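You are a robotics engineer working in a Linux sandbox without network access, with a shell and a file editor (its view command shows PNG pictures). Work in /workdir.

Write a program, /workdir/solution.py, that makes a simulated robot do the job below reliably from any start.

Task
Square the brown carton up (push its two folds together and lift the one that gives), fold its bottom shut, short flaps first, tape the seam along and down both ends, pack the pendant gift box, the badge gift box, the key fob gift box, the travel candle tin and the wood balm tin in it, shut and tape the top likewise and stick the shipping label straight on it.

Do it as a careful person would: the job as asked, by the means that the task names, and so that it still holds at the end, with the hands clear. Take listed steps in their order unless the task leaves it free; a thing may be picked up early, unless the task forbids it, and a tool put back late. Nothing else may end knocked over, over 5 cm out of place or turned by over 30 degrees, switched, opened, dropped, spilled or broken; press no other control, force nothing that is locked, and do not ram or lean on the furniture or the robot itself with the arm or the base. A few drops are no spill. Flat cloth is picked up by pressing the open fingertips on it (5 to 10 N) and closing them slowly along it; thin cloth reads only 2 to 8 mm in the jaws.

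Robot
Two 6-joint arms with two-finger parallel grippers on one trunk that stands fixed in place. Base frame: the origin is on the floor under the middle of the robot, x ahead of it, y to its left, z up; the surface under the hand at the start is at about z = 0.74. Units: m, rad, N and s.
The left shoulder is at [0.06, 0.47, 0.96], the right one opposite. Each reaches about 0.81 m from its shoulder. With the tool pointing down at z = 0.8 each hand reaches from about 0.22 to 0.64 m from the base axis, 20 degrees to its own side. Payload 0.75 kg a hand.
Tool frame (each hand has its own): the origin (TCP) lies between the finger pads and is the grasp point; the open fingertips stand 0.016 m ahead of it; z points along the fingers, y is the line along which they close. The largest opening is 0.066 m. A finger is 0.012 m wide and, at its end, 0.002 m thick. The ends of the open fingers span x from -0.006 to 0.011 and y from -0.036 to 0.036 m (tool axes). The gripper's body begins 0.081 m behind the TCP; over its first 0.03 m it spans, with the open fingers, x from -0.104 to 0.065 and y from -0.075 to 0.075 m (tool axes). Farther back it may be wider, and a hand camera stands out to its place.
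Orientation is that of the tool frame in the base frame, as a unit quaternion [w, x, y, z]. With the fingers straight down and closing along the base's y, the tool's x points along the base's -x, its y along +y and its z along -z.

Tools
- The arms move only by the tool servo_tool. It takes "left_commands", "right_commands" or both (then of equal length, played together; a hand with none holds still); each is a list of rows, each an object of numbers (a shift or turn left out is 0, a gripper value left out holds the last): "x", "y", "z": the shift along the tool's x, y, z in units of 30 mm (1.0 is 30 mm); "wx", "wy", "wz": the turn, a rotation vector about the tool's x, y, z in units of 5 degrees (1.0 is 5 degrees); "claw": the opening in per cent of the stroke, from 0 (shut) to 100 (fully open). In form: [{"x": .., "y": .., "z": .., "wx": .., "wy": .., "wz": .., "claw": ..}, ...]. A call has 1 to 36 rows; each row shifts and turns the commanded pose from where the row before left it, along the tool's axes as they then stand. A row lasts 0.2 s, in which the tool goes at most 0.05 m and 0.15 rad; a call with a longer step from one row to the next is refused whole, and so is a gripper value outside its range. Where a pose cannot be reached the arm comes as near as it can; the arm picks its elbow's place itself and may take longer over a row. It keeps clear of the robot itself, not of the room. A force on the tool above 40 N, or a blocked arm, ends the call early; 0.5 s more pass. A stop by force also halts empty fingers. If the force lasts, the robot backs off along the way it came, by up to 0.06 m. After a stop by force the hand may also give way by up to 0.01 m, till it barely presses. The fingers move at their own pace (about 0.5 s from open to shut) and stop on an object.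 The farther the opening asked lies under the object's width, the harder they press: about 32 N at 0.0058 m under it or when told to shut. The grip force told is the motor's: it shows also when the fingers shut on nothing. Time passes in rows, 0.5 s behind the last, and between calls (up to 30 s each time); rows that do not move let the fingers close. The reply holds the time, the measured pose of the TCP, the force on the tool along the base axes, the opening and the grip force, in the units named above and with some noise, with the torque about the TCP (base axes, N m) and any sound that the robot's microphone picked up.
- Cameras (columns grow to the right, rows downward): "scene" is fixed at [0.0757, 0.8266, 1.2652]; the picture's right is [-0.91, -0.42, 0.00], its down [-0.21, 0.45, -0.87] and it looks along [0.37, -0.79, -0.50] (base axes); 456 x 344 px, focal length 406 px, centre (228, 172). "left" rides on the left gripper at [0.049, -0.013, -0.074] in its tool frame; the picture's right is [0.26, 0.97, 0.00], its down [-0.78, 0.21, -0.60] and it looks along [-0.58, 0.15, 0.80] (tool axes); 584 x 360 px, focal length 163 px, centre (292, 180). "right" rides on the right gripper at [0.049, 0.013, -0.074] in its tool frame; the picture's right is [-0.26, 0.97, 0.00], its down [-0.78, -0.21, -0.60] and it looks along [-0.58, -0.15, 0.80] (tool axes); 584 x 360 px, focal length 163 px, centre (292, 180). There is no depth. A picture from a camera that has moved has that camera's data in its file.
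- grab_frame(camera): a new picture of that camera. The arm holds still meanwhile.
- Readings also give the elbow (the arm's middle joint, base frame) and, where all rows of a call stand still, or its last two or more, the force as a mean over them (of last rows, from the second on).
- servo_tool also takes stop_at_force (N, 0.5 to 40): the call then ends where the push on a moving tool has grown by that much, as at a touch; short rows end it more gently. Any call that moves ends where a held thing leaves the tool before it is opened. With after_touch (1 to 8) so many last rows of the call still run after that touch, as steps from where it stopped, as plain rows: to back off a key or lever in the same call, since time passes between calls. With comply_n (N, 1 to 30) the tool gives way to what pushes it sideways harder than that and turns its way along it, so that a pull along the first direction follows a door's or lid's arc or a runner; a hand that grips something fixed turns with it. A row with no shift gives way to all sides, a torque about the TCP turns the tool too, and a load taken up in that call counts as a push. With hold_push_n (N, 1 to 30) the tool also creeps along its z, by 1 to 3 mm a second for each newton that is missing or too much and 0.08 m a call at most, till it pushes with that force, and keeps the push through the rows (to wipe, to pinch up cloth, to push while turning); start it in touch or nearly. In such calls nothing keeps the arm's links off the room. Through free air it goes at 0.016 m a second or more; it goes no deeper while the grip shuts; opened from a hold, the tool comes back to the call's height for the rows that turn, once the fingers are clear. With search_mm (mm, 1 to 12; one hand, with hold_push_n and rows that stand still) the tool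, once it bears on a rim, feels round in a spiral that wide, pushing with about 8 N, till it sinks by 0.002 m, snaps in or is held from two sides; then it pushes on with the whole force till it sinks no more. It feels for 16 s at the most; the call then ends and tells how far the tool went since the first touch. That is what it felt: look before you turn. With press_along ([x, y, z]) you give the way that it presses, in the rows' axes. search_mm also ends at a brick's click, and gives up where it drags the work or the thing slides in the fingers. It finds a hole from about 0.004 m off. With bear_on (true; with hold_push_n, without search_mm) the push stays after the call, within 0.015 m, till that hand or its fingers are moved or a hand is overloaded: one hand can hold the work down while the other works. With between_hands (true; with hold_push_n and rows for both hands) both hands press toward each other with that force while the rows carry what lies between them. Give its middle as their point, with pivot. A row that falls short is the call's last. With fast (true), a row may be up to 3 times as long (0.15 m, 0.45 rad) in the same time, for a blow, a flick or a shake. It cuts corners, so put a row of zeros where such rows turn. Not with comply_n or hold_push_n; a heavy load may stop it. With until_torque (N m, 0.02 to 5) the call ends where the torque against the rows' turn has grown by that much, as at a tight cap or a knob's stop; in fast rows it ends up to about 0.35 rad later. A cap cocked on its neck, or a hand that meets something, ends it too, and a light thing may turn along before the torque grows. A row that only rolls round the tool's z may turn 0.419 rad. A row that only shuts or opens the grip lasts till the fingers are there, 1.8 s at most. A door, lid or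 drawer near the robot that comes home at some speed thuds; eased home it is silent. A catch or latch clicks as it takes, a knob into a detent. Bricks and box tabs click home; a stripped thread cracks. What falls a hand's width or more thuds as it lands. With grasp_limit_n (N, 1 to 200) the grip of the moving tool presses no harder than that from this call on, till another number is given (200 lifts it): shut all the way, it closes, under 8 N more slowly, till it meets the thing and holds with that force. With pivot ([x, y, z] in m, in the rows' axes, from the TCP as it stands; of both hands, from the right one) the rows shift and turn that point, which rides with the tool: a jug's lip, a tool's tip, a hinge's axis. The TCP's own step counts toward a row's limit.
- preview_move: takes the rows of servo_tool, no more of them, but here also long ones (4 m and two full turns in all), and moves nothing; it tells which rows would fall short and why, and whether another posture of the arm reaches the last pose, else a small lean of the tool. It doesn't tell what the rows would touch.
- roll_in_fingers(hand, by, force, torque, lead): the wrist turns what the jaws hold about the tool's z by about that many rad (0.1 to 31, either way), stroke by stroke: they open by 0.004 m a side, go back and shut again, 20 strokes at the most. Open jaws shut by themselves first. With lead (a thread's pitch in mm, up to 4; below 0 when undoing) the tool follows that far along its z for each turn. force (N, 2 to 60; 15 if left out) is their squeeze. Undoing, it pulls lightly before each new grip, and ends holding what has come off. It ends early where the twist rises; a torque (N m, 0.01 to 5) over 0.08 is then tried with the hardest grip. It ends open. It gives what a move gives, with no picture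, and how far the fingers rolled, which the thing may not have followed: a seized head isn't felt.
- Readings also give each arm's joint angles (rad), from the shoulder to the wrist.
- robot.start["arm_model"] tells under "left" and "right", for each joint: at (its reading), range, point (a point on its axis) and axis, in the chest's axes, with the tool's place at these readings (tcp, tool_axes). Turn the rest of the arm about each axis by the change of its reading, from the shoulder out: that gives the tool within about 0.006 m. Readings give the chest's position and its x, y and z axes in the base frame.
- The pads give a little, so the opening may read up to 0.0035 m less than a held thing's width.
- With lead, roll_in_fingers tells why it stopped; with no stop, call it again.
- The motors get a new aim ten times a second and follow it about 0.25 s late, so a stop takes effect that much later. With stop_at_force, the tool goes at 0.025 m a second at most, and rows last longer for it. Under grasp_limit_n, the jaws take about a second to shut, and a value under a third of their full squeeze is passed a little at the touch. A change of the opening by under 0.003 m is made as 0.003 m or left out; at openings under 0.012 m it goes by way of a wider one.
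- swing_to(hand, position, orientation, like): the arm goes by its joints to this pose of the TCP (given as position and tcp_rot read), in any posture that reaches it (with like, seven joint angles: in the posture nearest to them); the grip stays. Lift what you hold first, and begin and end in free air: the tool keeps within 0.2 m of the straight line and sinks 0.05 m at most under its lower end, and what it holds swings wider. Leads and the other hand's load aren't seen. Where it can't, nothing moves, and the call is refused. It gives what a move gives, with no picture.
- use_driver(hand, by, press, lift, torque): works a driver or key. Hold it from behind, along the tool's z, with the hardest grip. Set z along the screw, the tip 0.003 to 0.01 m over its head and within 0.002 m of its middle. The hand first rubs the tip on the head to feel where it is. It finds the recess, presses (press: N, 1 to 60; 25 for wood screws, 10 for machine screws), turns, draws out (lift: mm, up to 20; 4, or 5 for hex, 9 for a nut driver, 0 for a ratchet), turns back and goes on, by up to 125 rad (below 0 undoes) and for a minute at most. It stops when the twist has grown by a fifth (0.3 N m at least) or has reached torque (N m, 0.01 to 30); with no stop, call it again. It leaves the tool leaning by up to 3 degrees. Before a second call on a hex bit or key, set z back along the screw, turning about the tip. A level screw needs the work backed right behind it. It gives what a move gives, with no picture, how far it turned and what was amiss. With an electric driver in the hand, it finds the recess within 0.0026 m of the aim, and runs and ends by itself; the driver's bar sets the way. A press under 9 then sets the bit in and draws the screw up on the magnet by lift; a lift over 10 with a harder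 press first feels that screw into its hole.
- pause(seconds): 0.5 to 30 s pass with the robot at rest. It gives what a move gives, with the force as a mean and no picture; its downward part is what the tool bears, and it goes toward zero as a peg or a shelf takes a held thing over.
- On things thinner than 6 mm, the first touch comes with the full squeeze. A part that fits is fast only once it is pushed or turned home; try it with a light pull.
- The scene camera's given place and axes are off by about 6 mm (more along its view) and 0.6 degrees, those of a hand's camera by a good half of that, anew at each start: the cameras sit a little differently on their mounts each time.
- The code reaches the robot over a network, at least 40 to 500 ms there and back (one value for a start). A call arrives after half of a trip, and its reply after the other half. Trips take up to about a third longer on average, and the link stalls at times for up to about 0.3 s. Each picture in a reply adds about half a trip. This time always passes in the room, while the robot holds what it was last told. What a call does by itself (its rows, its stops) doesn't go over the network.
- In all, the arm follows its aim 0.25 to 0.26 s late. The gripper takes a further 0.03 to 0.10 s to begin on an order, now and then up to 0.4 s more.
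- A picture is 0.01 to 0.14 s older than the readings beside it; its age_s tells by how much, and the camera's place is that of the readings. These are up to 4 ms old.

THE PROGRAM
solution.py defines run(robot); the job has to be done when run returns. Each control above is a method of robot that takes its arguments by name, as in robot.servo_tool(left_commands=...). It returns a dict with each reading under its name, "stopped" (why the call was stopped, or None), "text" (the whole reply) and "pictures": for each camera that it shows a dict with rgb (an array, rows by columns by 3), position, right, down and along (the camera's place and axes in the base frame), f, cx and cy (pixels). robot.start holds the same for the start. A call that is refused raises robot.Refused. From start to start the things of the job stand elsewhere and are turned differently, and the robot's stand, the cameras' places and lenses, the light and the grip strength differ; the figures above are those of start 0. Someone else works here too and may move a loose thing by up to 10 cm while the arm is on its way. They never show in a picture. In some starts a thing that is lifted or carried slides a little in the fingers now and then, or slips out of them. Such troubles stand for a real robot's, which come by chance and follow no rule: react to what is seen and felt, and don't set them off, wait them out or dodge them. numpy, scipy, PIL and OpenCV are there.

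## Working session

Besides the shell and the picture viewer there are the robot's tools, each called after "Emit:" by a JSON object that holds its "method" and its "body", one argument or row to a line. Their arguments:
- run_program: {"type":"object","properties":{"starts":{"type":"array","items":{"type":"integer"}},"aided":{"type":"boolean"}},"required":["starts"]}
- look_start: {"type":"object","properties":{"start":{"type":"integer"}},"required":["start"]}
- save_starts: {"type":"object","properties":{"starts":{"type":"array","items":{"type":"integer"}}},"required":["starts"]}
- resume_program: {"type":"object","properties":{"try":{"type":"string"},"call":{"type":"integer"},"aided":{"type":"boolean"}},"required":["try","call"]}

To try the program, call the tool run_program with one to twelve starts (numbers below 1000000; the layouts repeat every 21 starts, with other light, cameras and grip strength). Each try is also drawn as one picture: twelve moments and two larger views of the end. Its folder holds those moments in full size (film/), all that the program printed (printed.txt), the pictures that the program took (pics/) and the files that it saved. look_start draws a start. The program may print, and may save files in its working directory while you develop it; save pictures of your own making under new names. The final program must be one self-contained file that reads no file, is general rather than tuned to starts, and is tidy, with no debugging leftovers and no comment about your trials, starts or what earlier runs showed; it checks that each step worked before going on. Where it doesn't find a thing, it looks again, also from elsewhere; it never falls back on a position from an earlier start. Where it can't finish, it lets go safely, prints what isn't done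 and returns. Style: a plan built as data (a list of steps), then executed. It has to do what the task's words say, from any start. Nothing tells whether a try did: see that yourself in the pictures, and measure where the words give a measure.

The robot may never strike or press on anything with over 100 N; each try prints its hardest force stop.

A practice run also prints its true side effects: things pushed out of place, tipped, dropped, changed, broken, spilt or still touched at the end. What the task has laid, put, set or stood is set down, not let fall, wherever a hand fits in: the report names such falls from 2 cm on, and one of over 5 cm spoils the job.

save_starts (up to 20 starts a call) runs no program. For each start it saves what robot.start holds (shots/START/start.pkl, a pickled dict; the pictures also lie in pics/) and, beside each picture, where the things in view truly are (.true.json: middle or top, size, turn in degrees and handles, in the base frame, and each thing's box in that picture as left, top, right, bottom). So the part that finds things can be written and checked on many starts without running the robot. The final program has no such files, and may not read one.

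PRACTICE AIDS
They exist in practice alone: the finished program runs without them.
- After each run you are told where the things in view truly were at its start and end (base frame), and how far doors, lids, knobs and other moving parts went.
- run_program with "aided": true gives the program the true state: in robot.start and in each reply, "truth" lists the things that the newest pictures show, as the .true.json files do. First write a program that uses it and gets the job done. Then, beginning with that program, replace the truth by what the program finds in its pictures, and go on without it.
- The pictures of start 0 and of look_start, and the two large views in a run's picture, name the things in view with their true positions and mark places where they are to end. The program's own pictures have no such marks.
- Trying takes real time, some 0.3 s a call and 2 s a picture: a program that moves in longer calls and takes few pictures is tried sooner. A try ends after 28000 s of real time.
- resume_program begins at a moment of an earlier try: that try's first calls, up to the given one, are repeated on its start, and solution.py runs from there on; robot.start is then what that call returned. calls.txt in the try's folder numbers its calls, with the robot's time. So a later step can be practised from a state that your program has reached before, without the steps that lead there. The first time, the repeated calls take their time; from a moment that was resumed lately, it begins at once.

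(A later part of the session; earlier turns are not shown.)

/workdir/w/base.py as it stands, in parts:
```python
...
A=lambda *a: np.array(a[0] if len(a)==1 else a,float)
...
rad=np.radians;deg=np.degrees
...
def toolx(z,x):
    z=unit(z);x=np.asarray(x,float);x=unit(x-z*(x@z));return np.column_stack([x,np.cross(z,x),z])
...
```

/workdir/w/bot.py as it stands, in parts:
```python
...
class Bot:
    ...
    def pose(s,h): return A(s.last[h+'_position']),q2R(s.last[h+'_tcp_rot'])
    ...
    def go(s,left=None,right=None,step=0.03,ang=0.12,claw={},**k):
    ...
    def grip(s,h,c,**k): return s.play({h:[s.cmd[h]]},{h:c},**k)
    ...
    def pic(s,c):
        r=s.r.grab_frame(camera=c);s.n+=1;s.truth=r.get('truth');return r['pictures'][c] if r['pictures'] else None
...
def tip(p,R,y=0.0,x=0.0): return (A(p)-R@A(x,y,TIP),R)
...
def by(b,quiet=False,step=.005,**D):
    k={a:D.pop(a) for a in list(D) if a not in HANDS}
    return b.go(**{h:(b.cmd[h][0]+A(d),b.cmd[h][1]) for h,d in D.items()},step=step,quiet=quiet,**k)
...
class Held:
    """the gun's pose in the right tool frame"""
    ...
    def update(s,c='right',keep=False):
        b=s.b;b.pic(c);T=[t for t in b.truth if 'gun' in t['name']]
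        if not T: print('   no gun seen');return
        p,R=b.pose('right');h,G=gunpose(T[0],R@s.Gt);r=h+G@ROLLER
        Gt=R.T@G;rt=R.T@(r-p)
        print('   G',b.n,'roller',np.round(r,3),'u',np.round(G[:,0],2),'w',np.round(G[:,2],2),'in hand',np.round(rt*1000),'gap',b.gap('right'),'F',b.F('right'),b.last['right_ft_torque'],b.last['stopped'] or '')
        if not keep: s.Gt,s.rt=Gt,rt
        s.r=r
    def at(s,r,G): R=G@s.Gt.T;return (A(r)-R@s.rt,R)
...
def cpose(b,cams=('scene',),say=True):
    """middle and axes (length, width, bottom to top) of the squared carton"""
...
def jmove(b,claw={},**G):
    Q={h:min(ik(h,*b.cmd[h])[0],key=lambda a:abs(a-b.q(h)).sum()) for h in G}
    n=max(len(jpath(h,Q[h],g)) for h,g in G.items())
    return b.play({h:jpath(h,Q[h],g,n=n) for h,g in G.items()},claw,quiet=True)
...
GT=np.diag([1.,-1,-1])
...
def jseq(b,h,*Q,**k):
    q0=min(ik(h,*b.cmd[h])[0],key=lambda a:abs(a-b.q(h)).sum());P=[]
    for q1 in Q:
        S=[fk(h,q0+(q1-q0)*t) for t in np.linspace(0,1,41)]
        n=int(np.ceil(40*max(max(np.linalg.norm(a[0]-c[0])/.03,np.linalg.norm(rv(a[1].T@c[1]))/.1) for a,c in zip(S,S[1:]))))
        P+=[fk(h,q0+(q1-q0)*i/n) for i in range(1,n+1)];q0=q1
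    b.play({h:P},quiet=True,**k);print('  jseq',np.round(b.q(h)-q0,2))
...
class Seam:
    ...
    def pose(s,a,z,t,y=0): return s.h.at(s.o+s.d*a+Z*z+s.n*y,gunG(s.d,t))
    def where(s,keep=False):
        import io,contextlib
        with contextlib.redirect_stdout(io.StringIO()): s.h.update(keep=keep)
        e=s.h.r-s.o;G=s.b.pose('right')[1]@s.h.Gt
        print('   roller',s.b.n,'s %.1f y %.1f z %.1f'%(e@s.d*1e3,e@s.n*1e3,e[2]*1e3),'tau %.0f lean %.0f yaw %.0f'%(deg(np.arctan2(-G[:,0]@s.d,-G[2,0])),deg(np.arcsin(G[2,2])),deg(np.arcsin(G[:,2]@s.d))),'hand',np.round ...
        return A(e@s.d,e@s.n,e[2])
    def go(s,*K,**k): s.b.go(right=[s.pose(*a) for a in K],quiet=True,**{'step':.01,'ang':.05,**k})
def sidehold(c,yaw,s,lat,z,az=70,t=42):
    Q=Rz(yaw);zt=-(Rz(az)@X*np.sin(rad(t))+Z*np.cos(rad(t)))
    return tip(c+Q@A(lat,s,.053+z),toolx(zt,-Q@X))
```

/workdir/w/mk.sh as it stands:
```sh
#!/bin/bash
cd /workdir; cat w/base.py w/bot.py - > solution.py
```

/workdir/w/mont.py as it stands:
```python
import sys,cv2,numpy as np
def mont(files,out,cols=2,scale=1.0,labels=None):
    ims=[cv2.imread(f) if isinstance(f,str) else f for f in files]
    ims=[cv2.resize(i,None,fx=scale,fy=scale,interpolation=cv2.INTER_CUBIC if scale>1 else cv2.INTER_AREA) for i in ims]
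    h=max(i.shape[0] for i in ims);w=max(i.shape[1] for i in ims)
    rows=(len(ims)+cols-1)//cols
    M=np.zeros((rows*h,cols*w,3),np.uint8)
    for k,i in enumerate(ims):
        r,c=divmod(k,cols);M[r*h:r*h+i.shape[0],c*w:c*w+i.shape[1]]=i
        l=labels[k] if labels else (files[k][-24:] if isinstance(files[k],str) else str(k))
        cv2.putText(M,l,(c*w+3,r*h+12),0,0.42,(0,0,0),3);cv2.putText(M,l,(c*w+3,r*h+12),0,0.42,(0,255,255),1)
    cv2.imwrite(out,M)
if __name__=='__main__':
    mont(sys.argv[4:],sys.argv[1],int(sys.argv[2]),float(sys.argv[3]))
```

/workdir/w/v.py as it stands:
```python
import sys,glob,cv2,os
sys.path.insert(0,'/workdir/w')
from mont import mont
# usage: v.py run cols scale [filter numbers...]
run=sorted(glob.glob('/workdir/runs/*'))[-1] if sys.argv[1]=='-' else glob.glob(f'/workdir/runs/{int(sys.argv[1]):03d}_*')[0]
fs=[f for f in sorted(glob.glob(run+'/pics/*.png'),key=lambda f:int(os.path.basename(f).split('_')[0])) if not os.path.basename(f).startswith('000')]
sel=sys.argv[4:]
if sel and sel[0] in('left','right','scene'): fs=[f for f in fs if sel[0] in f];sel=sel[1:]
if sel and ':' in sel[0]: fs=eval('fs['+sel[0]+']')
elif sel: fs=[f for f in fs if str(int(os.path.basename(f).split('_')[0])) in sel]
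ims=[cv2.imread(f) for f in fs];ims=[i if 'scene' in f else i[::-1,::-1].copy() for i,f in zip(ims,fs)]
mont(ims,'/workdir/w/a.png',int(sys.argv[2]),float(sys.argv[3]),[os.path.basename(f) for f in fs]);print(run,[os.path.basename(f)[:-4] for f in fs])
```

```bash
cd /workdir; python3 w/v.py - 3 0.9 left 1:; cp w/a.png w/b.png;  python3 w/v.py - 3 1.1 scene
```

```text
/workdir/runs/040_start14 ['193_left', '195_left', '200_left', '204_left', '207_left', '210_left', '213_left', '217_left', '227_left']
/workdir/runs/040_start14 ['189_scene', '199_scene', '203_scene', '216_scene', '226_scene']
```

View /workdir/w/b.png

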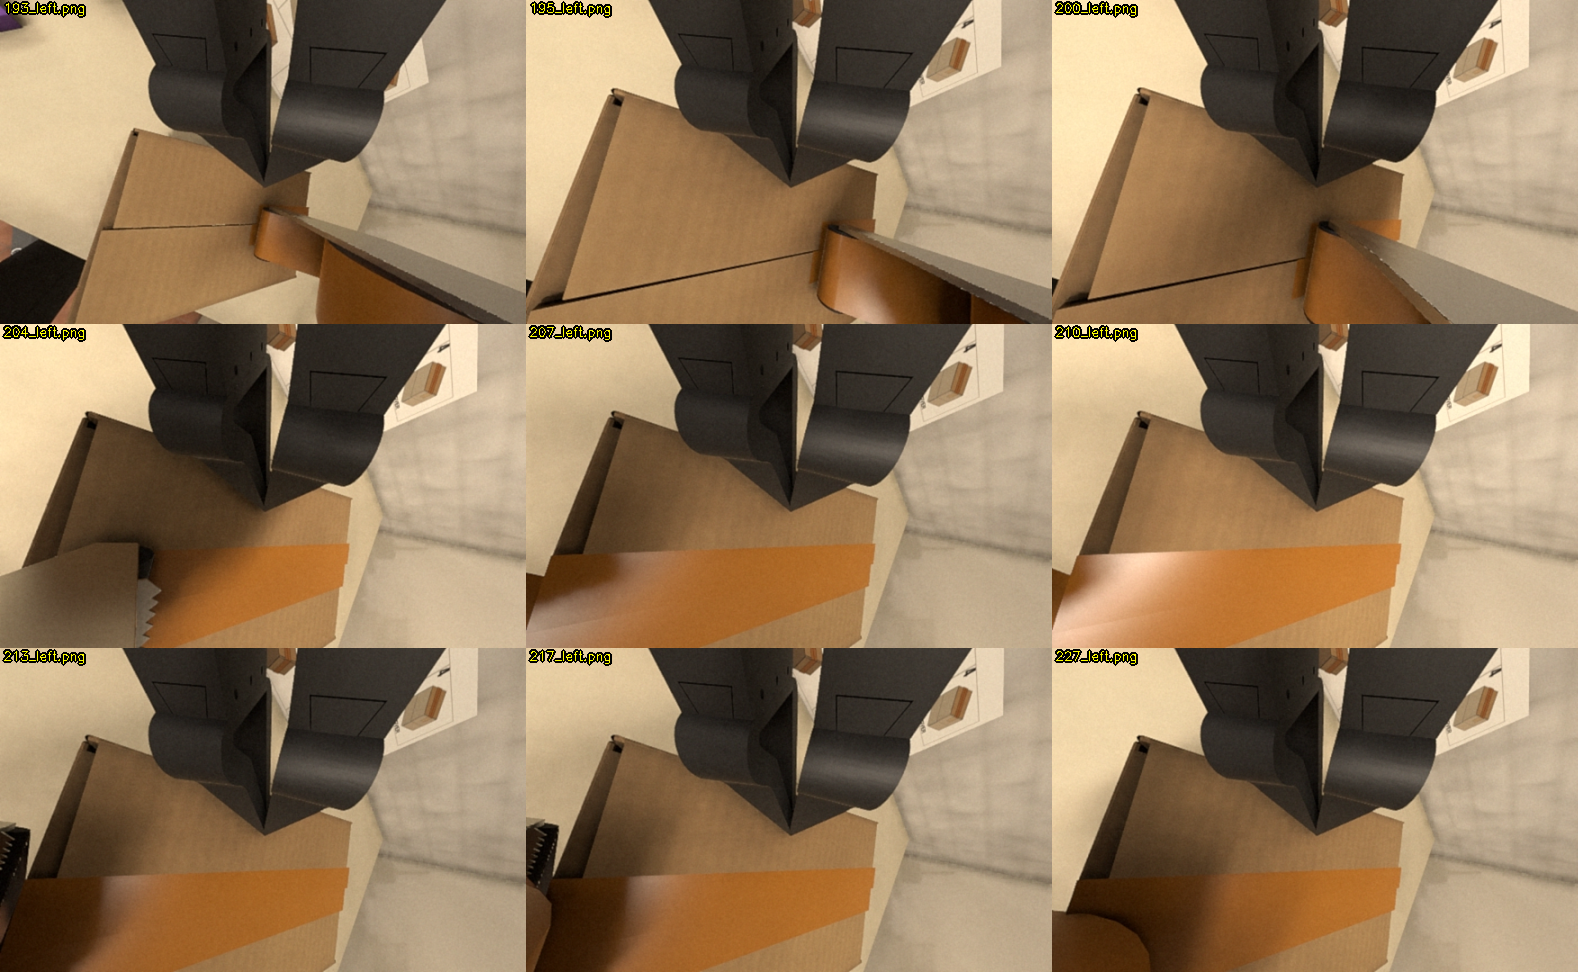

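View /workdir/w/a.png

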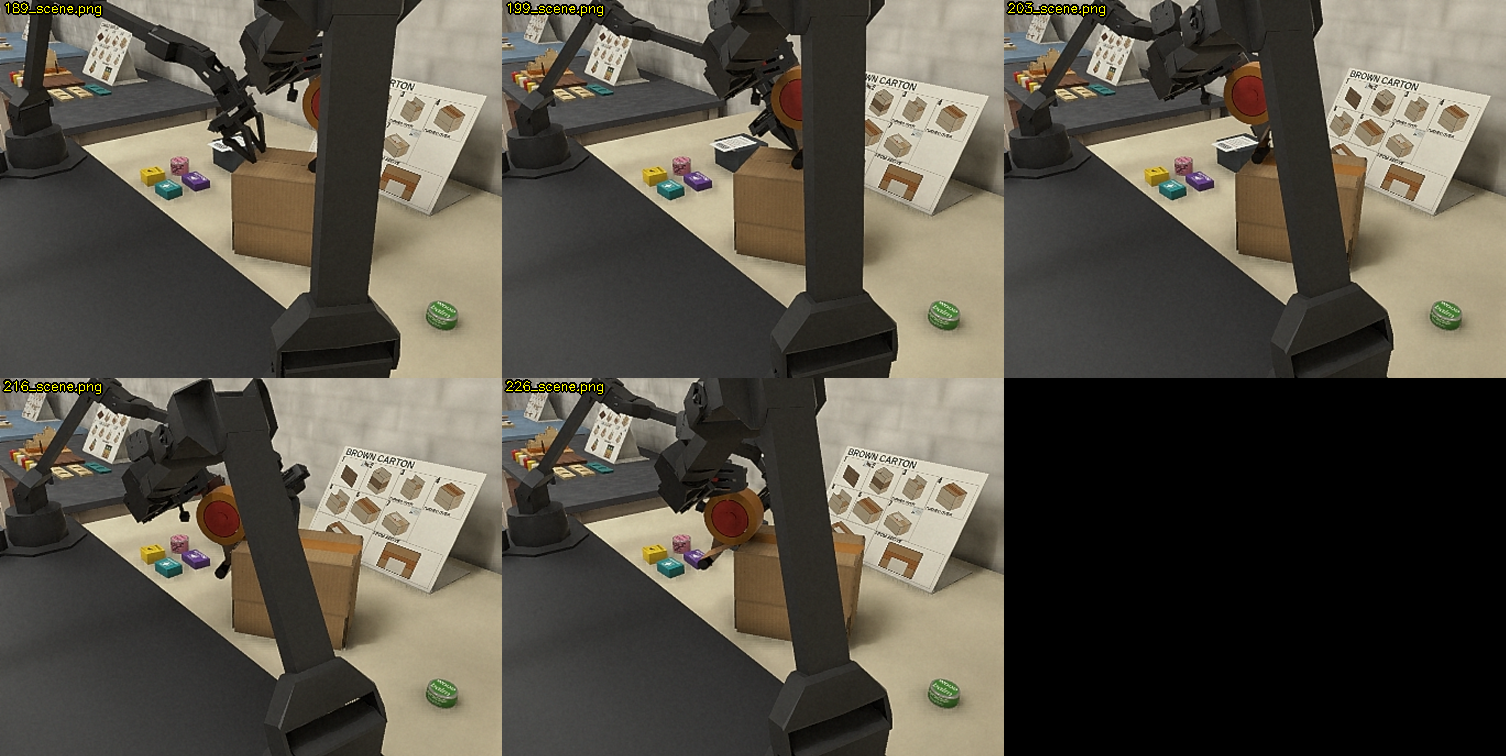

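```bash
cd /workdir; cat runs/040_start14/calls.txt | tail -4 | tr '\n' ';'; w/mk.sh <<'E'
def run(robot):
    b=Bot(robot);h=Held(b,GT)
    c,M=cpose(b,('scene','left'))
    S=Seam(b,h,c,M);yaw=34
    by(b,right=[0,0,.13],quiet=True,step=.02)
    b.go(right=S.pose(-.17,.05,8),quiet=True,step=.02,ang=.08);S.where();b.pic('scene')
    by(b,left=[0,0.03,.08],quiet=True,step=.02);b.grip('left',100,quiet=True)
    d=S.d
    for a,z,t in((.22,-.02,45),(.17,.0,30)):
        jmove(b,left=tip(S.o+d*a+Z*(z+.06),toolx(-(d*np.sin(rad(t))+Z*np.cos(rad(t))),d)))
        b.go(left=tip(S.o+d*a+Z*z,toolx(-(d*np.sin(rad(t))+Z*np.cos(rad(t))),d)),quiet=True);b.pic('left')
    jseq(b,'right',A(.25,-.1,1.9,.7,-.35,-.8));b.pic('scene')
E
```

```text
181 261.9 s servo_tool;182 262.3 s grab_frame;183 263.0 s grab_frame;184 263.6 s grab_frame;
```

Emit:
{"method": "resume_program", "body": {
  "try": "040_start14",
  "call": 181,
  "aided": true
}}

```text
start 14: the program ran to its end; ended at 290 s after 17 calls; force stops 0; side effects: order gun is still touched; picture: runs/041_start14/film.png
truly, at the start (base frame, m): brown carton middle [0.425, 0.105, 0.742], turned -90.0 degrees; pendant gift box middle [0.31, 0.295, 0.753], turned -86.0 degrees; brown carton inside top [0.38, 0.105, 0.818], turned -90.0 degrees; badge gift box middle [0.315, 0.39, 0.756], turned -96.0 degrees; key fob gift box middle [0.395, 0.3, 0.751], turned -93.0 degrees; travel candle tin middle [0.405, 0.4, 0.759], turned -90.0 degrees; wood balm tin middle [0.435, -0.39, 0.752], turned -90.0 degrees; shipping label middle [0.54, 0.34, 0.815], turned -90.0 degrees; brown carton back bottom flap middle [0.336, -0.045, 0.751], turned to 0.0 degrees (shut 90.0, open 0.0); brown carton right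 bottom flap middle [0.34, -0.08, 0.744], turned to -0.0 degrees (shut 90.0, open 0.0); brown carton front bottom flap middle [0.336, 0.105, 0.742], turned to 0.0 degrees (shut 90.0, open 0.0); brown carton back wall middle [0.425, -0.045, 0.751], turned to 178.0 degrees (shut 90.0, open 0.0); brown carton left bottom flap middle [0.34, 0.14, 0.748], turned to 0.0 degrees (shut 90.0, open 0.0); brown carton left wall middle [0.425, 0.14, 0.748], turned to 2.0 degrees (shut 90.0, open 0.0); brown carton back top flap middle [0.514, -0.045, 0.751], turned to 0.0 degrees (shut 90.0, open 0.0); label feeder middle [0.566, 0.34, 0.777], turned -90.0 degrees
truly, at the end (base frame, m): brown carton middle [0.346, -0.114, 0.866], turned -54.0 degrees; pendant gift box middle [0.31, 0.295, 0.753], turned -86.0 degrees; brown carton inside top [0.409, -0.069, 0.911], turned -54.0 degrees; badge gift box middle [0.315, 0.39, 0.756], turned -96.0 degrees; key fob gift box middle [0.395, 0.301, 0.751], turned -92.0 degrees; travel candle tin middle [0.405, 0.4, 0.759], turned -90.0 degrees; wood balm tin middle [0.435, -0.39, 0.752], turned -90.0 degrees; shipping label middle [0.54, 0.34, 0.815], turned -90.0 degrees; red tape gun middle [0.579, -0.432, 1.141], turned -40.0 degrees; brown carton left wall middle [0.345, 0.019, 0.866], turned to 87.7 degrees (shut 90.0, open 0.0); brown carton left bottom flap middle [0.366, -0.012, 0.905], turned to 102.3 degrees (shut 90.0, open 0.0); brown carton left top flap middle [0.345, 0.019, 0.782], turned to -0.0 degrees (shut 90.0, open 0.0); brown carton front bottom flap middle [0.377, -0.092, 0.917], turned to 90.6 degrees (shut 90.0, open 0.0); brown carton back bottom flap middle [0.443, -0.051, 0.917], turned to 90.6 degrees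 (shut 90.0, open 0.0); brown carton front top flap middle [0.347, -0.114, 0.778], turned to 0.8 degrees (shut 90.0, open 0.0); brown carton back top flap middle [0.474, -0.029, 0.778], turned to 0.3 degrees (shut 90.0, open 0.0)
truly, parts that move: brown carton back bottom flap turns from 90 (shut) to 0 (open) degrees: 0 at the start, 0 to 90.6 on the way, 90.6 at the end; brown carton right bottom flap turns from 90 (shut) to 0 (open) degrees: -0 at the start, -0 to 101.7 on the way, 101.7 at the end; brown carton front bottom flap turns from 90 (shut) to 0 (open) degrees: 0 at the start, 0 to 90.8 on the way, 90.6 at the end; brown carton back wall turns from 90 (shut) to 0 (open) degrees: 178 at the start, 92.3 to 178 on the way, 92.3 at the end; brown carton left bottom flap turns from 90 (shut) to 0 (open) degrees: 0 at the start, 0 to 107.5 on the way, 102.3 at the end; brown carton left wall turns from 90 (shut) to 0 (open) degrees: 2 at the start, 2 to 87.7 on the way, 87.7 at the end; brown carton back top flap turns from 90 (shut) to 0 (open) degrees: 0 at the start, 0 to 0.3 on the way, 0.3 at the end; brown carton left top flap turns from 90 (shut) to 0 (open) degrees: -0 at the start, -0 to -0 on the way, -0 at the end
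   G 1 roller [0.286 0.088 0.865] u [ 0.01 -0.01 -1.  ] w [-0.83 -0.56  0.  ] in hand [182.  43.  -2.] gap 0.0224 F [-2.3 11.   2.1] [0.43, 0.15, -0.22] 
   >> 3 c [ 0.409 -0.072  0.866] l [-0.57  0.82  0.  ] h [-0.  0. -1.] wall 87.7 bb 90.6 lb 102.7 fb 90.7 rb 101.7
   roller 6 s -199.2 y -15.5 z 34.6 tau 9 lean -6 yaw -1 hand [190.  43.  28.] F [ 1.3  6.9 -4.4]  
  jseq [-0.05  0.02 -0.01  0.06  0.04 -0.07]
```

```bash
cd /workdir; python3 w/v.py - 2 1.4 -4:
```

```text
/workdir/runs/041_start14 ['234_scene', '239_left', '243_left', '245_scene']
```

View /workdir/w/a.png

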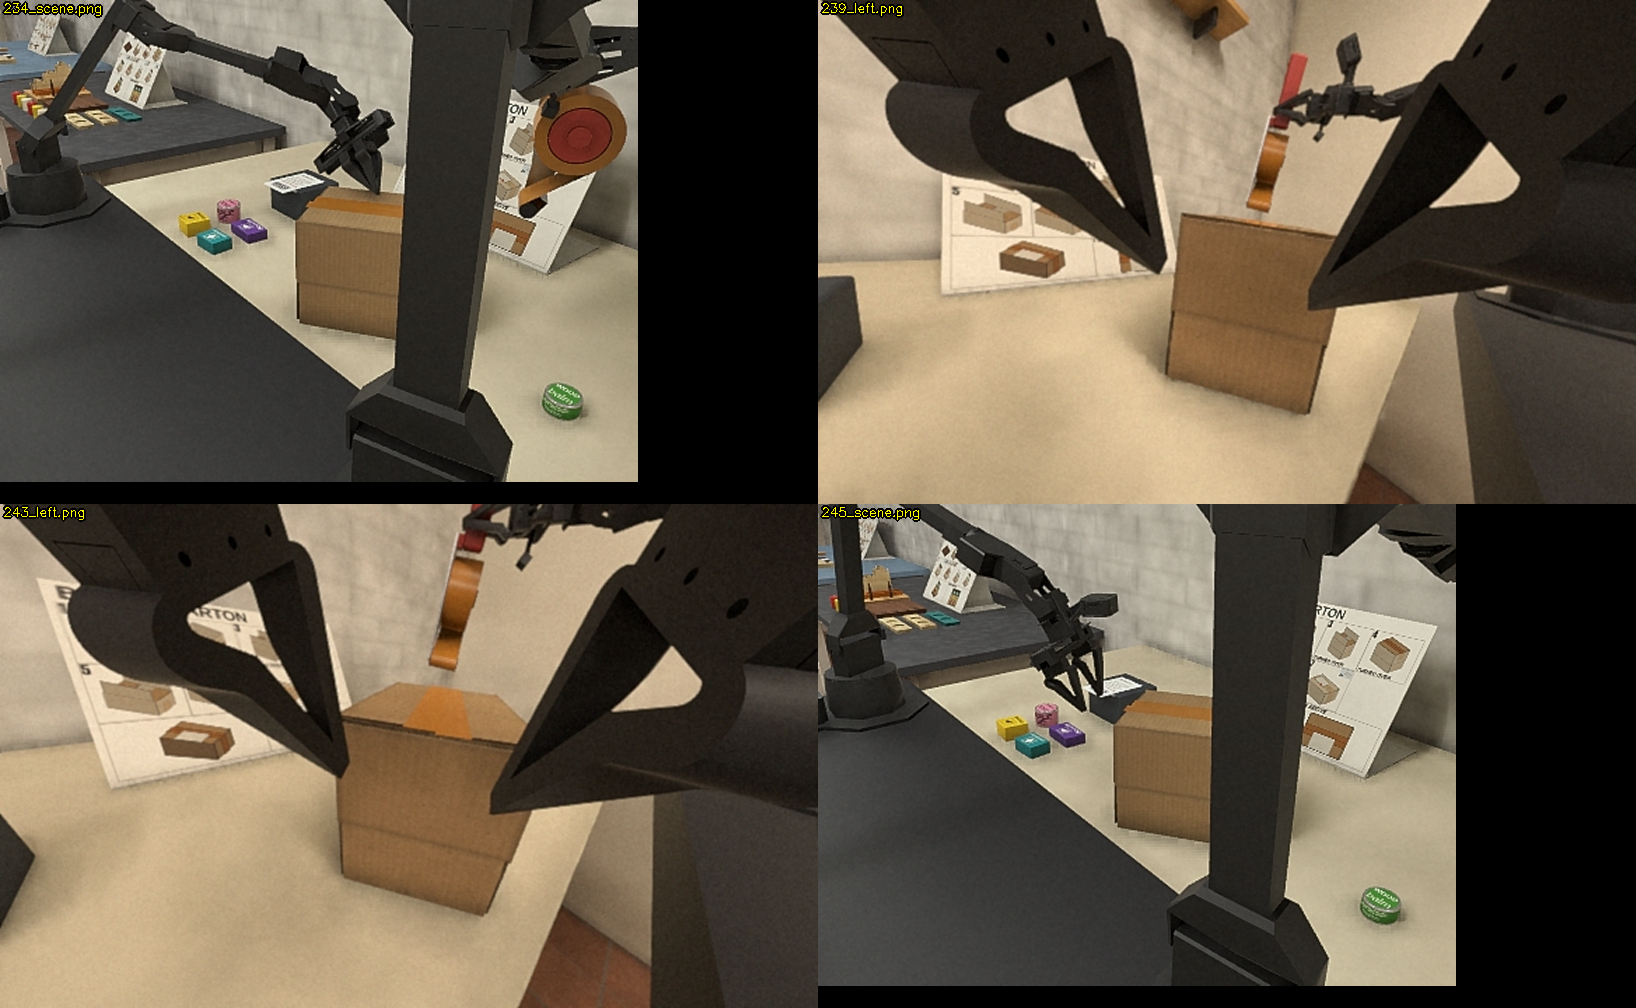

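```bash
cd /workdir; python3 - <<'E'
import cv2,numpy as np
a=[cv2.resize(cv2.imread(f'runs/040_start14/pics/{n}_scene.png')[110:270,190:350],None,fx=4,fy=4,interpolation=cv2.INTER_CUBIC) for n in(216,226)]
cv2.imwrite('w/a.png',np.hstack(a))
E
ls runs/*/pics | grep -c png; grep -l leaflet -r runs/*/solution.py | head -3; ls pics | head
```

```text
435
```

View /workdir/w/a.png

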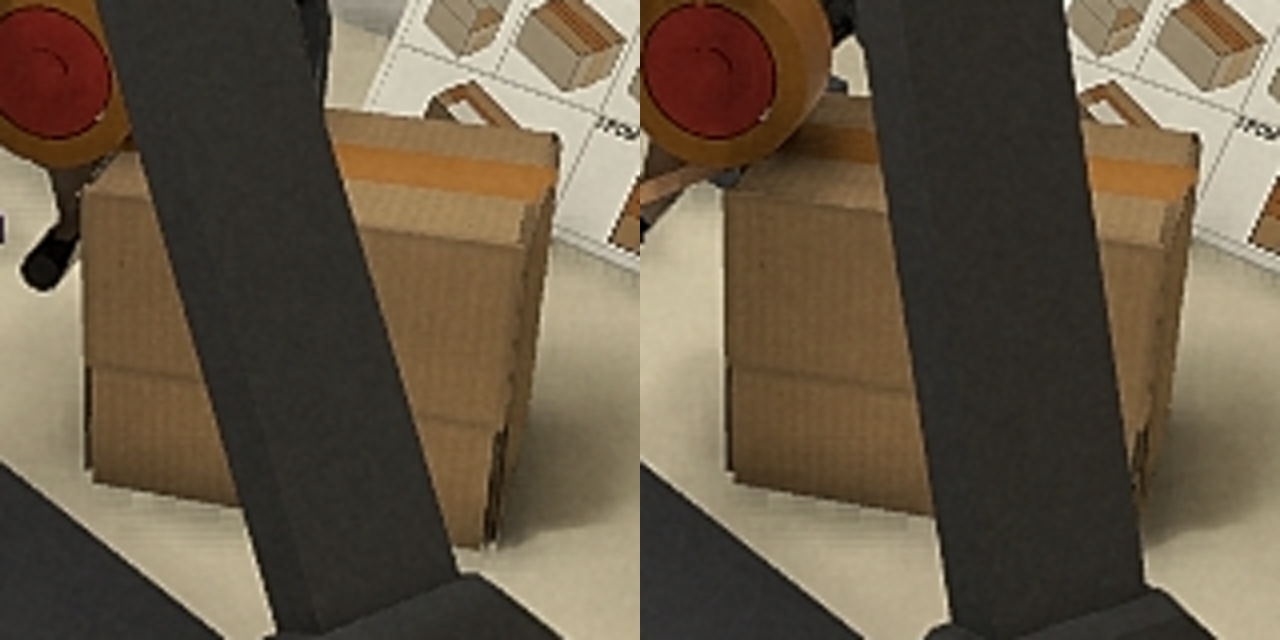

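```bash
cd /workdir; for r in runs/0[0-3]*; do if sed -n '/^def run/,$p' $r/solution.py | grep -q -i "gun\|-.3[0-9]"; then echo -n "$r:$(ls $r/pics/*right.png 2>/dev/null| wc -l) "; fi; done; cat w/rect.py; cat w/g.py
```

```text
runs/018_start16:6 runs/019_start14:9 runs/020_start14:9 runs/021_start14:12 runs/022_start14:13 runs/023_start14:7 runs/033_start14:1 runs/034_start14:2 runs/036_start14:4 runs/037_start14:8 runs/038_start14:11 import cv2,json,numpy as np
def load(f):
    c=json.load(open(f+'.json'));c={k:np.array(v) if isinstance(v,list) else v for k,v in c.items()};c['bgr']=cv2.imread(f+'.png');return c
def proj(c,P):
    d=np.asarray(P)-c['position'];z=d@c['along'];return np.stack([c['cx']+c['f']*(d@c['right'])/z,c['cy']+c['f']*(d@c['down'])/z],-1)
def top(c,z,x0,x1,y0,y1,res=0.0005,grid=0.02):
    xs=np.arange(x1,x0,-res);ys=np.arange(y1,y0,-res);Yg,Xg=np.meshgrid(ys,xs)
    uv=proj(c,np.stack([Xg,Yg,np.full_like(Xg,z)],-1)).astype(np.float32)-0.5
    im=cv2.remap(c['bgr'],uv[...,0],uv[...,1],cv2.INTER_CUBIC)
    for x in np.arange(np.ceil(x0/grid)*grid,x1,grid):
        r=int((x1-x)/res);im[min(r,im.shape[0]-1),::4]=(255,0,0);cv2.putText(im,'%.2f'%x,(0,r),0,0.35,(0,0,255),1)
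    for y in np.arange(np.ceil(y0/grid)*grid,y1,grid):
        r=int((y1-y)/res);im[::4,min(r,im.shape[1]-1)]=(255,0,0);cv2.putText(im,'%.2f'%y,(r-20,10),0,0.3,(0,0,255),1)
    return im
import sys,glob;sys.path.insert(0,'/workdir/w')
from base import *
from rect import proj
from mont import mont
out=pickle.load(open(sorted(glob.glob('/workdir/runs/*/g.pkl'))[-1],'rb'));ims=[]
for k,(c,(p,R)) in enumerate(out):
    res=0.0004;us=np.arange(-.13,.11,res);zs=np.arange(-.22,.04,res);U,W=np.meshgrid(us,zs)
    P=p+U[...,None]*R[:,0 if k==0 else 1]+W[...,None]*R[:,2]
    uv=proj(c,P).astype(np.float32)-.5;im=cv2.remap((255*(c['rgb'][...,::-1]/255.)**.55).astype(np.uint8),uv[...,0],uv[...,1],cv2.INTER_CUBIC)
    for u in np.arange(-.12,.11,.02):
        i=int((u+.13)/res);im[::4,i]=(255,0,0);cv2.putText(im,'%d'%round(u*1000),(i-12,25),0,.4,(0,0,255),1)
    for z in np.arange(-.2,.03,.02):
        i=int((z+.22)/res);im[i,::4]=(255,0,0);cv2.putText(im,'%d'%round(z*1000),(0,i),0,.4,(0,0,255),1)
    ims.append(im)
mont(ims,'/workdir/w/a.png',3,1)
```

```bash
cd /workdir; python3 w/v.py 18 3 0.9 right; cp w/a.png w/b.png; python3 - <<'E'
import cv2,numpy as np
a=[cv2.resize(cv2.imread(f)[y:y+130,x:x+110],None,fx=5,fy=5,interpolation=cv2.INTER_CUBIC) for f,y,x in(('runs/041_start14/pics/234_scene.png',40,346),('runs/040_start14/pics/203_scene.png',30,170),('runs/040_start14/pics/226_scene.png',80,160))]
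cv2.imwrite('w/a.png',np.hstack(a))
E
```

```text
/workdir/runs/018_start16 ['006_right', '009_right', '012_right', '015_right', '018_right']
```

View /workdir/w/b.png

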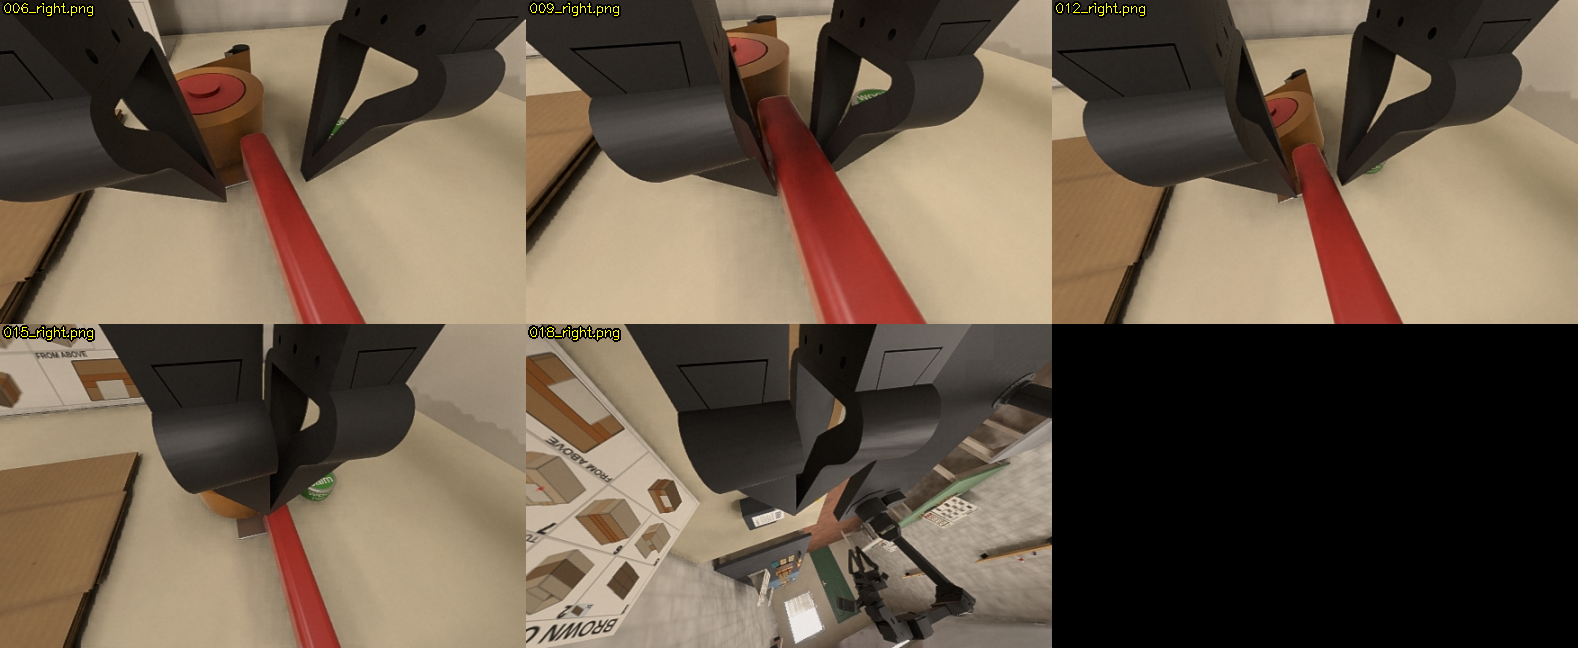

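View /workdir/w/a.png

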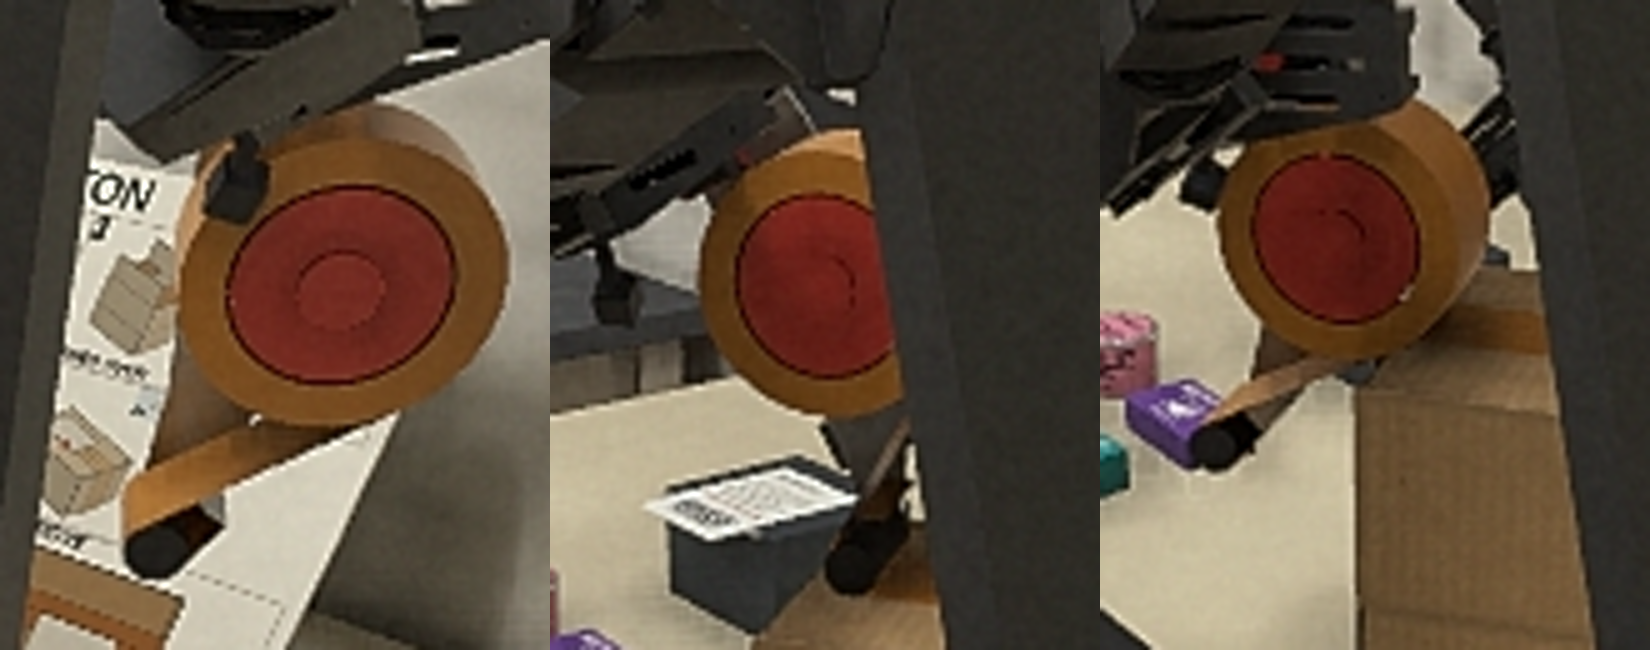

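```bash
cd /workdir; python3 - <<'E'
s=open('w/bot.py').read()
s=s.replace("        if not keep: s.Gt,s.rt=Gt,rt\n        s.r=r","        if not keep: s.Gt,s.rt=Gt,rt\n        s.r=r;s.G=G;s.now=rt")
s=s.replace("G=s.b.pose('right')[1]@s.h.Gt","G=s.h.G").replace("'hand',np.round(s.h.rt*1e3)","'hand',np.round(s.h.now*1e3)")
open('w/bot.py','w').write(s)
E
w/mk.sh <<'E'
def run(robot):
    b=Bot(robot);h=Held(b,GT)
    c,M=cpose(b,('scene','left'))
    S=Seam(b,h,c,M)
    S.go((-.13,-.04,-3));S.where(True)
    for a in(-.115,-.10,-.085):
        S.go((a,-.04,-3));S.where(True)
    S.go((-.085,-.015,-3));S.where(True)
    S.go((-.085,.005,-3));S.where(True)
    S.go((-.10,.02,-3));S.where(True)
    S.go((-.105,.035,0));S.where(True)
    S.go((-.09,.03,4),(-.08,.0,6));S.where(True)
    S.go((-.0,.0,10));S.where(True);cpose(b,('scene','left'))
    by(b,left=[0,0,.05],quiet=True)
    b.go(left=(b.cmd['left'][0]+A(.03,.06,.03),None),quiet=True,claw={'left':0})
    jmove(b,left=sidehold(c,34,.02,.06,.06,85,48))
    b.go(left=sidehold(c,34,.02,.06,-.018,85,48),quiet=True,step=.01)
    S.go((.05,.0,22));S.where(True)
    S.go((.11,.0,40));S.where(True);cpose(b,('scene','left'))
    S.go((.115,.01,46));S.where(True)
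    S.go((.125,.01,48));S.where(True)
    S.go((.125,-.005,48));S.where(True)
    S.go((.11,-.015,48));S.where(True)
    S.go((.095,-.025,48));S.where(True)
    S.go((.095,-.04,48));S.where(True);cpose(b,('scene','left'))
E
```

```text
(no output)
```

Emit:
{"method": "resume_program", "body": {
  "try": "039_start14",
  "call": 118,
  "aided": true
}}

```text
start 14: the program ran to its end; ended at 252 s after 49 calls; force stops 0; side effects: order carton back bottom is still touched; order gun is still touched; picture: runs/042_start14/film.png
truly, at the start (base frame, m): brown carton middle [0.425, 0.105, 0.742], turned -90.0 degrees; pendant gift box middle [0.31, 0.295, 0.753], turned -86.0 degrees; brown carton inside top [0.38, 0.105, 0.818], turned -90.0 degrees; badge gift box middle [0.315, 0.39, 0.756], turned -96.0 degrees; key fob gift box middle [0.395, 0.3, 0.751], turned -93.0 degrees; travel candle tin middle [0.405, 0.4, 0.759], turned -90.0 degrees; wood balm tin middle [0.435, -0.39, 0.752], turned -90.0 degrees; shipping label middle [0.54, 0.34, 0.815], turned -90.0 degrees; brown carton back bottom flap middle [0.336, -0.045, 0.751], turned to 0.0 degrees (shut 90.0, open 0.0); brown carton right bottom flap middle [0.34, -0.08, 0.744], turned to -0.0 degrees (shut 90.0, open 0.0); brown carton front bottom flap middle [0.336, 0.105, 0.742], turned to 0.0 degrees (shut 90.0, open 0.0); brown carton back wall middle [0.425, -0.045, 0.751], turned to 178.0 degrees (shut 90.0, open 0.0); brown carton left bottom flap middle [0.34, 0.14, 0.748], turned to 0.0 degrees (shut 90.0, open 0.0); brown carton left wall middle [0.425, 0.14, 0.748], turned to 2.0 degrees (shut 90.0, open 0.0); brown carton back top flap middle [0.514,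 -0.045, 0.751], turned to 0.0 degrees (shut 90.0, open 0.0); label feeder middle [0.566, 0.34, 0.777], turned -90.0 degrees
truly, at the end (base frame, m): brown carton middle [0.347, -0.114, 0.866], turned -55.0 degrees; pendant gift box middle [0.31, 0.295, 0.753], turned -86.0 degrees; brown carton inside top [0.409, -0.069, 0.911], turned -55.0 degrees; badge gift box middle [0.315, 0.39, 0.756], turned -96.0 degrees; key fob gift box middle [0.395, 0.301, 0.751], turned -92.0 degrees; travel candle tin middle [0.405, 0.4, 0.759], turned -90.0 degrees; wood balm tin middle [0.435, -0.39, 0.752], turned -90.0 degrees; shipping label middle [0.54, 0.34, 0.815], turned -90.0 degrees; brown carton back bottom flap middle [0.444, -0.052, 0.917], turned to 90.7 degrees (shut 90.0, open 0.0); brown carton back wall middle [0.476, -0.03, 0.866], turned to 92.5 degrees (shut 90.0, open 0.0); red tape gun middle [0.287, 0.079, 1.051], turned -41.0 degrees; brown carton left bottom flap middle [0.367, -0.012, 0.906], turned to 101.6 degrees (shut 90.0, open 0.0); brown carton front bottom flap middle [0.372, -0.096, 0.94], turned to 53.5 degrees (shut 90.0, open 0.0); brown carton right bottom flap middle [0.456, -0.132, 0.904], turned to 104.2 degrees (shut 90.0, open 0.0); brown carton left wall middle [0.347, 0.019, 0.866], turned to 87.5 degrees (shut 90.0, open 0.0); brown carton right wall middle [0.476, -0.163, 0.866], turned to 87.5 degrees (shut 90.0, open 0.0)
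truly, parts that move: brown carton back bottom flap turns from 90 (shut) to 0 (open) degrees: 0 at the start, 0 to 90.7 on the way, 90.7 at the end; brown carton right bottom flap turns from 90 (shut) to 0 (open) degrees: -0 at the start, -0 to 104.2 on the way, 104.2 at the end; brown carton front bottom flap turns from 90 (shut) to 0 (open) degrees: 0 at the start, 0 to 90.8 on the way, 53.5 at the end; brown carton back wall turns from 90 (shut) to 0 (open) degrees: 178 at the start, 92.3 to 178 on the way, 92.5 at the end; brown carton left bottom flap turns from 90 (shut) to 0 (open) degrees: 0 at the start, 0 to 106.8 on the way, 101.6 at the end; brown carton left wall turns from 90 (shut) to 0 (open) degrees: 2 at the start, 2 to 87.7 on the way, 87.5 at the end; brown carton back top flap turns from 90 (shut) to 0 (open) degrees: 0 at the start, 0 to 0 on the way, 0 at the end; brown carton left top flap turns from 90 (shut) to 0 (open) degrees: -0 at the start, -0 to -0 on the way, -0 at the end
   G 1 roller [ 0.475 -0.178  0.859] u [ 0.03 -0.08 -1.  ] w [-0.86 -0.5   0.02] in hand [187.  35.   7.] gap 0.0218 F [ 0.6 -1.2 -1.6] [0.02, 0.16, 0.07] 
   >> 3 c [ 0.41  -0.072  0.866] l [-0.57  0.82  0.  ] h [-0.  0. -1.] wall 87.7 lb 106.8 fb 90.8 bb 90.6 rb 101.7
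   roller 5 s -129.1 y 4.2 z -51.3 tau -2 lean 1 yaw 1 hand [190.  35.   7.] F [ 1.4  4.5 -5.7]  
   roller 7 s -121.4 y 6.0 z -51.3 tau -1 lean 1 yaw -3 hand [190.  32.   3.] F [-0.5  1.3 -4.9]  
   roller 9 s -119.1 y 5.9 z -52.5 tau 1 lean 1 yaw -4 hand [190.  30.   3.] F [-1.8 -0.6 -5.4]  
   roller 11 s -118.8 y -4.5 z -54.1 tau 4 lean -1 yaw 1 hand [189.  26.  14.] F [-3.2 -2.4 -4. ]  
   roller 13 s -119.3 y -2.8 z -42.5 tau 4 lean -1 yaw 0 hand [190.  23.  17.] F [-2.8 -0.6 -9.8]  
   roller 15 s -118.5 y -3.4 z -23.5 tau 4 lean -1 yaw 0 hand [190.  23.  17.] F [-3.7 -1.5 -9.7]  
   roller 17 s -120.3 y -10.3 z -6.8 tau 3 lean -2 yaw 3 hand [189.  21.  23.] F [ -0.3  -0.6 -10.3]  
   roller 19 s -114.4 y -17.4 z 9.9 tau 3 lean -4 yaw 5 hand [188.  27.  30.] F [-1.  -1.1 -8.2]  
   roller 21 s -90.6 y -23.7 z 16.2 tau 8 lean -7 yaw 2 hand [188.  30.  22.] F [-0.9  0.1  8.4]  
   roller 23 s -25.3 y -21.1 z 15.9 tau 16 lean -7 yaw 2 hand [185.  26.  21.] F [-3.8  2.6  7.6]  
   >> 25 c [ 0.409 -0.072  0.866] l [-0.56  0.83  0.  ] h [-0.01  0.   -1.  ] wall 87.7 lb 106.8 fb 90.8 bb 90.7
   roller 31 s 23.7 y -20.4 z 13.7 tau 29 lean -7 yaw 0 hand [183.  23.  23.] F [-4.   4.7  4. ]  
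   roller 33 s 88.7 y -15.7 z 10.9 tau 46 lean -6 yaw -1 hand [183.  18.  21.] F [-7.5  5.4  0.1]  
   >> 35 c [ 0.411 -0.072  0.866] l [-0.57  0.82  0.  ] h [ 0.  0. -1.] wall 87.7 bb 90.7 lb 101.6 fb 53.5 rb 104.2
   roller 37 s 107.2 y -14.8 z 10.4 tau 48 lean -6 yaw -1 hand [182.  22.  20.] F [-6.2  5.1 -3.4]  
   roller 39 s 120.9 y -16.3 z 7.2 tau 49 lean -6 yaw -1 hand [182.  25.  22.] F [-7.5  5.4 -3.6]  
   roller 41 s 120.4 y -18.0 z 6.9 tau 50 lean -7 yaw -1 hand [182.  22.  22.] F [ 2.  -0.1  1.4]  
   roller 43 s 121.4 y -15.6 z 6.4 tau 53 lean -8 yaw -4 hand [182.  22.  22.] F [12.2 -5.2  6.5]  
   roller 45 s 121.7 y -15.6 z 7.4 tau 52 lean -10 yaw -5 hand [180.  22.  23.] F [15.  -4.   9.6]  
   roller 47 s 123.3 y -15.6 z 5.9 tau 53 lean -10 yaw -7 hand [180.  22.  23.] F [13.  -1.2 14. ]  
   >> 49 c [ 0.412 -0.072  0.866] l [-0.57  0.82 -0.  ] h [ 0.  0. -1.] wall 87.5 bb 90.7 lb 101.6 fb 53.5 rb 104.2
```

```bash
cd /workdir; python3 - <<'E'
import cv2,numpy as np,glob
fs=sorted(glob.glob(sorted(glob.glob('runs/*'))[-1]+'/pics/*scene.png'))[-2:]
a=[cv2.resize(cv2.imread(f)[90:270,170:350],None,fx=4,fy=4,interpolation=cv2.INTER_CUBIC) for f in fs]
cv2.imwrite('w/a.png',np.hstack(a))
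E
```

```text
(no output)
```

View /workdir/w/a.png

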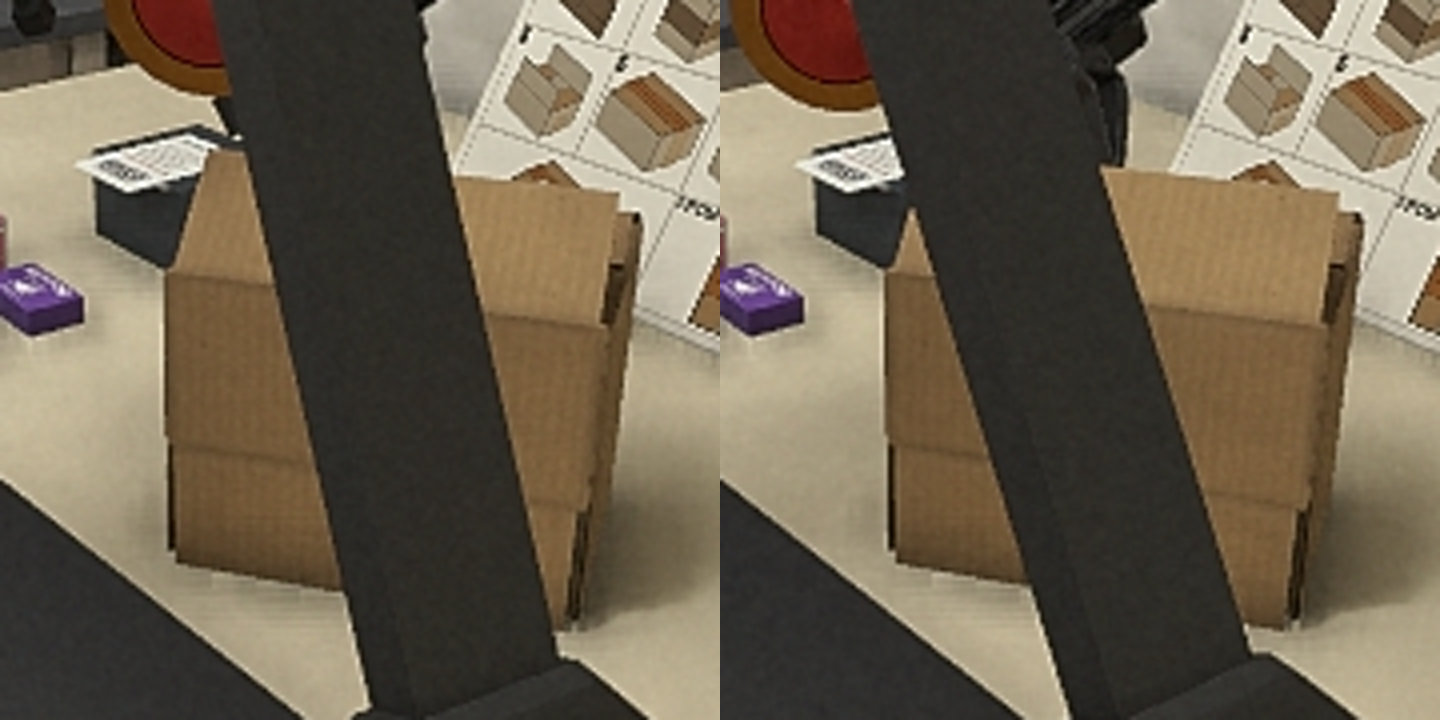

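```bash
cd /workdir; sed -n '155,162p' runs/040_start14/calls.txt | tr '\n' ';'; w/mk.sh <<'E'
def run(robot):
    b=Bot(robot);h=Held(b,GT)
    c,M=cpose(b,('scene','left'))
    S=Seam(b,h,c,M)
    S.go((.105,.0,48));S.where(True)
    S.go((.10,.03,56));S.where()
    S.go((.145,.03,50));S.where()
    S.go((.145,-.015,50));S.where()
    for a in(.125,.11,.095,.08):
        S.go((a,-.015,50));S.where(True)
    S.go((.08,-.035,50));S.where(True);b.pic('scene')
    S.go((.08,-.05,50));S.where(True)
    S.go((.15,-.03,50));S.where()
    S.go((.15,.08,40));S.where()
    b.go(right=S.pose(-.17,.08,8),quiet=True,step=.02,ang=.08);S.where()
    by(b,left=[0,0.03,.08],quiet=True,step=.02);b.grip('left',100,quiet=True)
    d=S.d;a,z,t=.17,.0,30
    jmove(b,left=tip(S.o+d*a+Z*(z+.06),toolx(-(d*np.sin(rad(t))+Z*np.cos(rad(t))),d)))
    b.go(left=tip(S.o+d*a+Z*z,toolx(-(d*np.sin(rad(t))+Z*np.cos(rad(t))),d)),quiet=True);b.pic('left')
E
```

```text
155 234.0 s grab_frame;156 234.6 s grab_frame;157 235.3 s grab_frame;158 238.7 s servo_tool;159 239.2 s grab_frame;160 239.8 s grab_frame;161 240.4 s grab_frame;162 242.6 s servo_tool;
```

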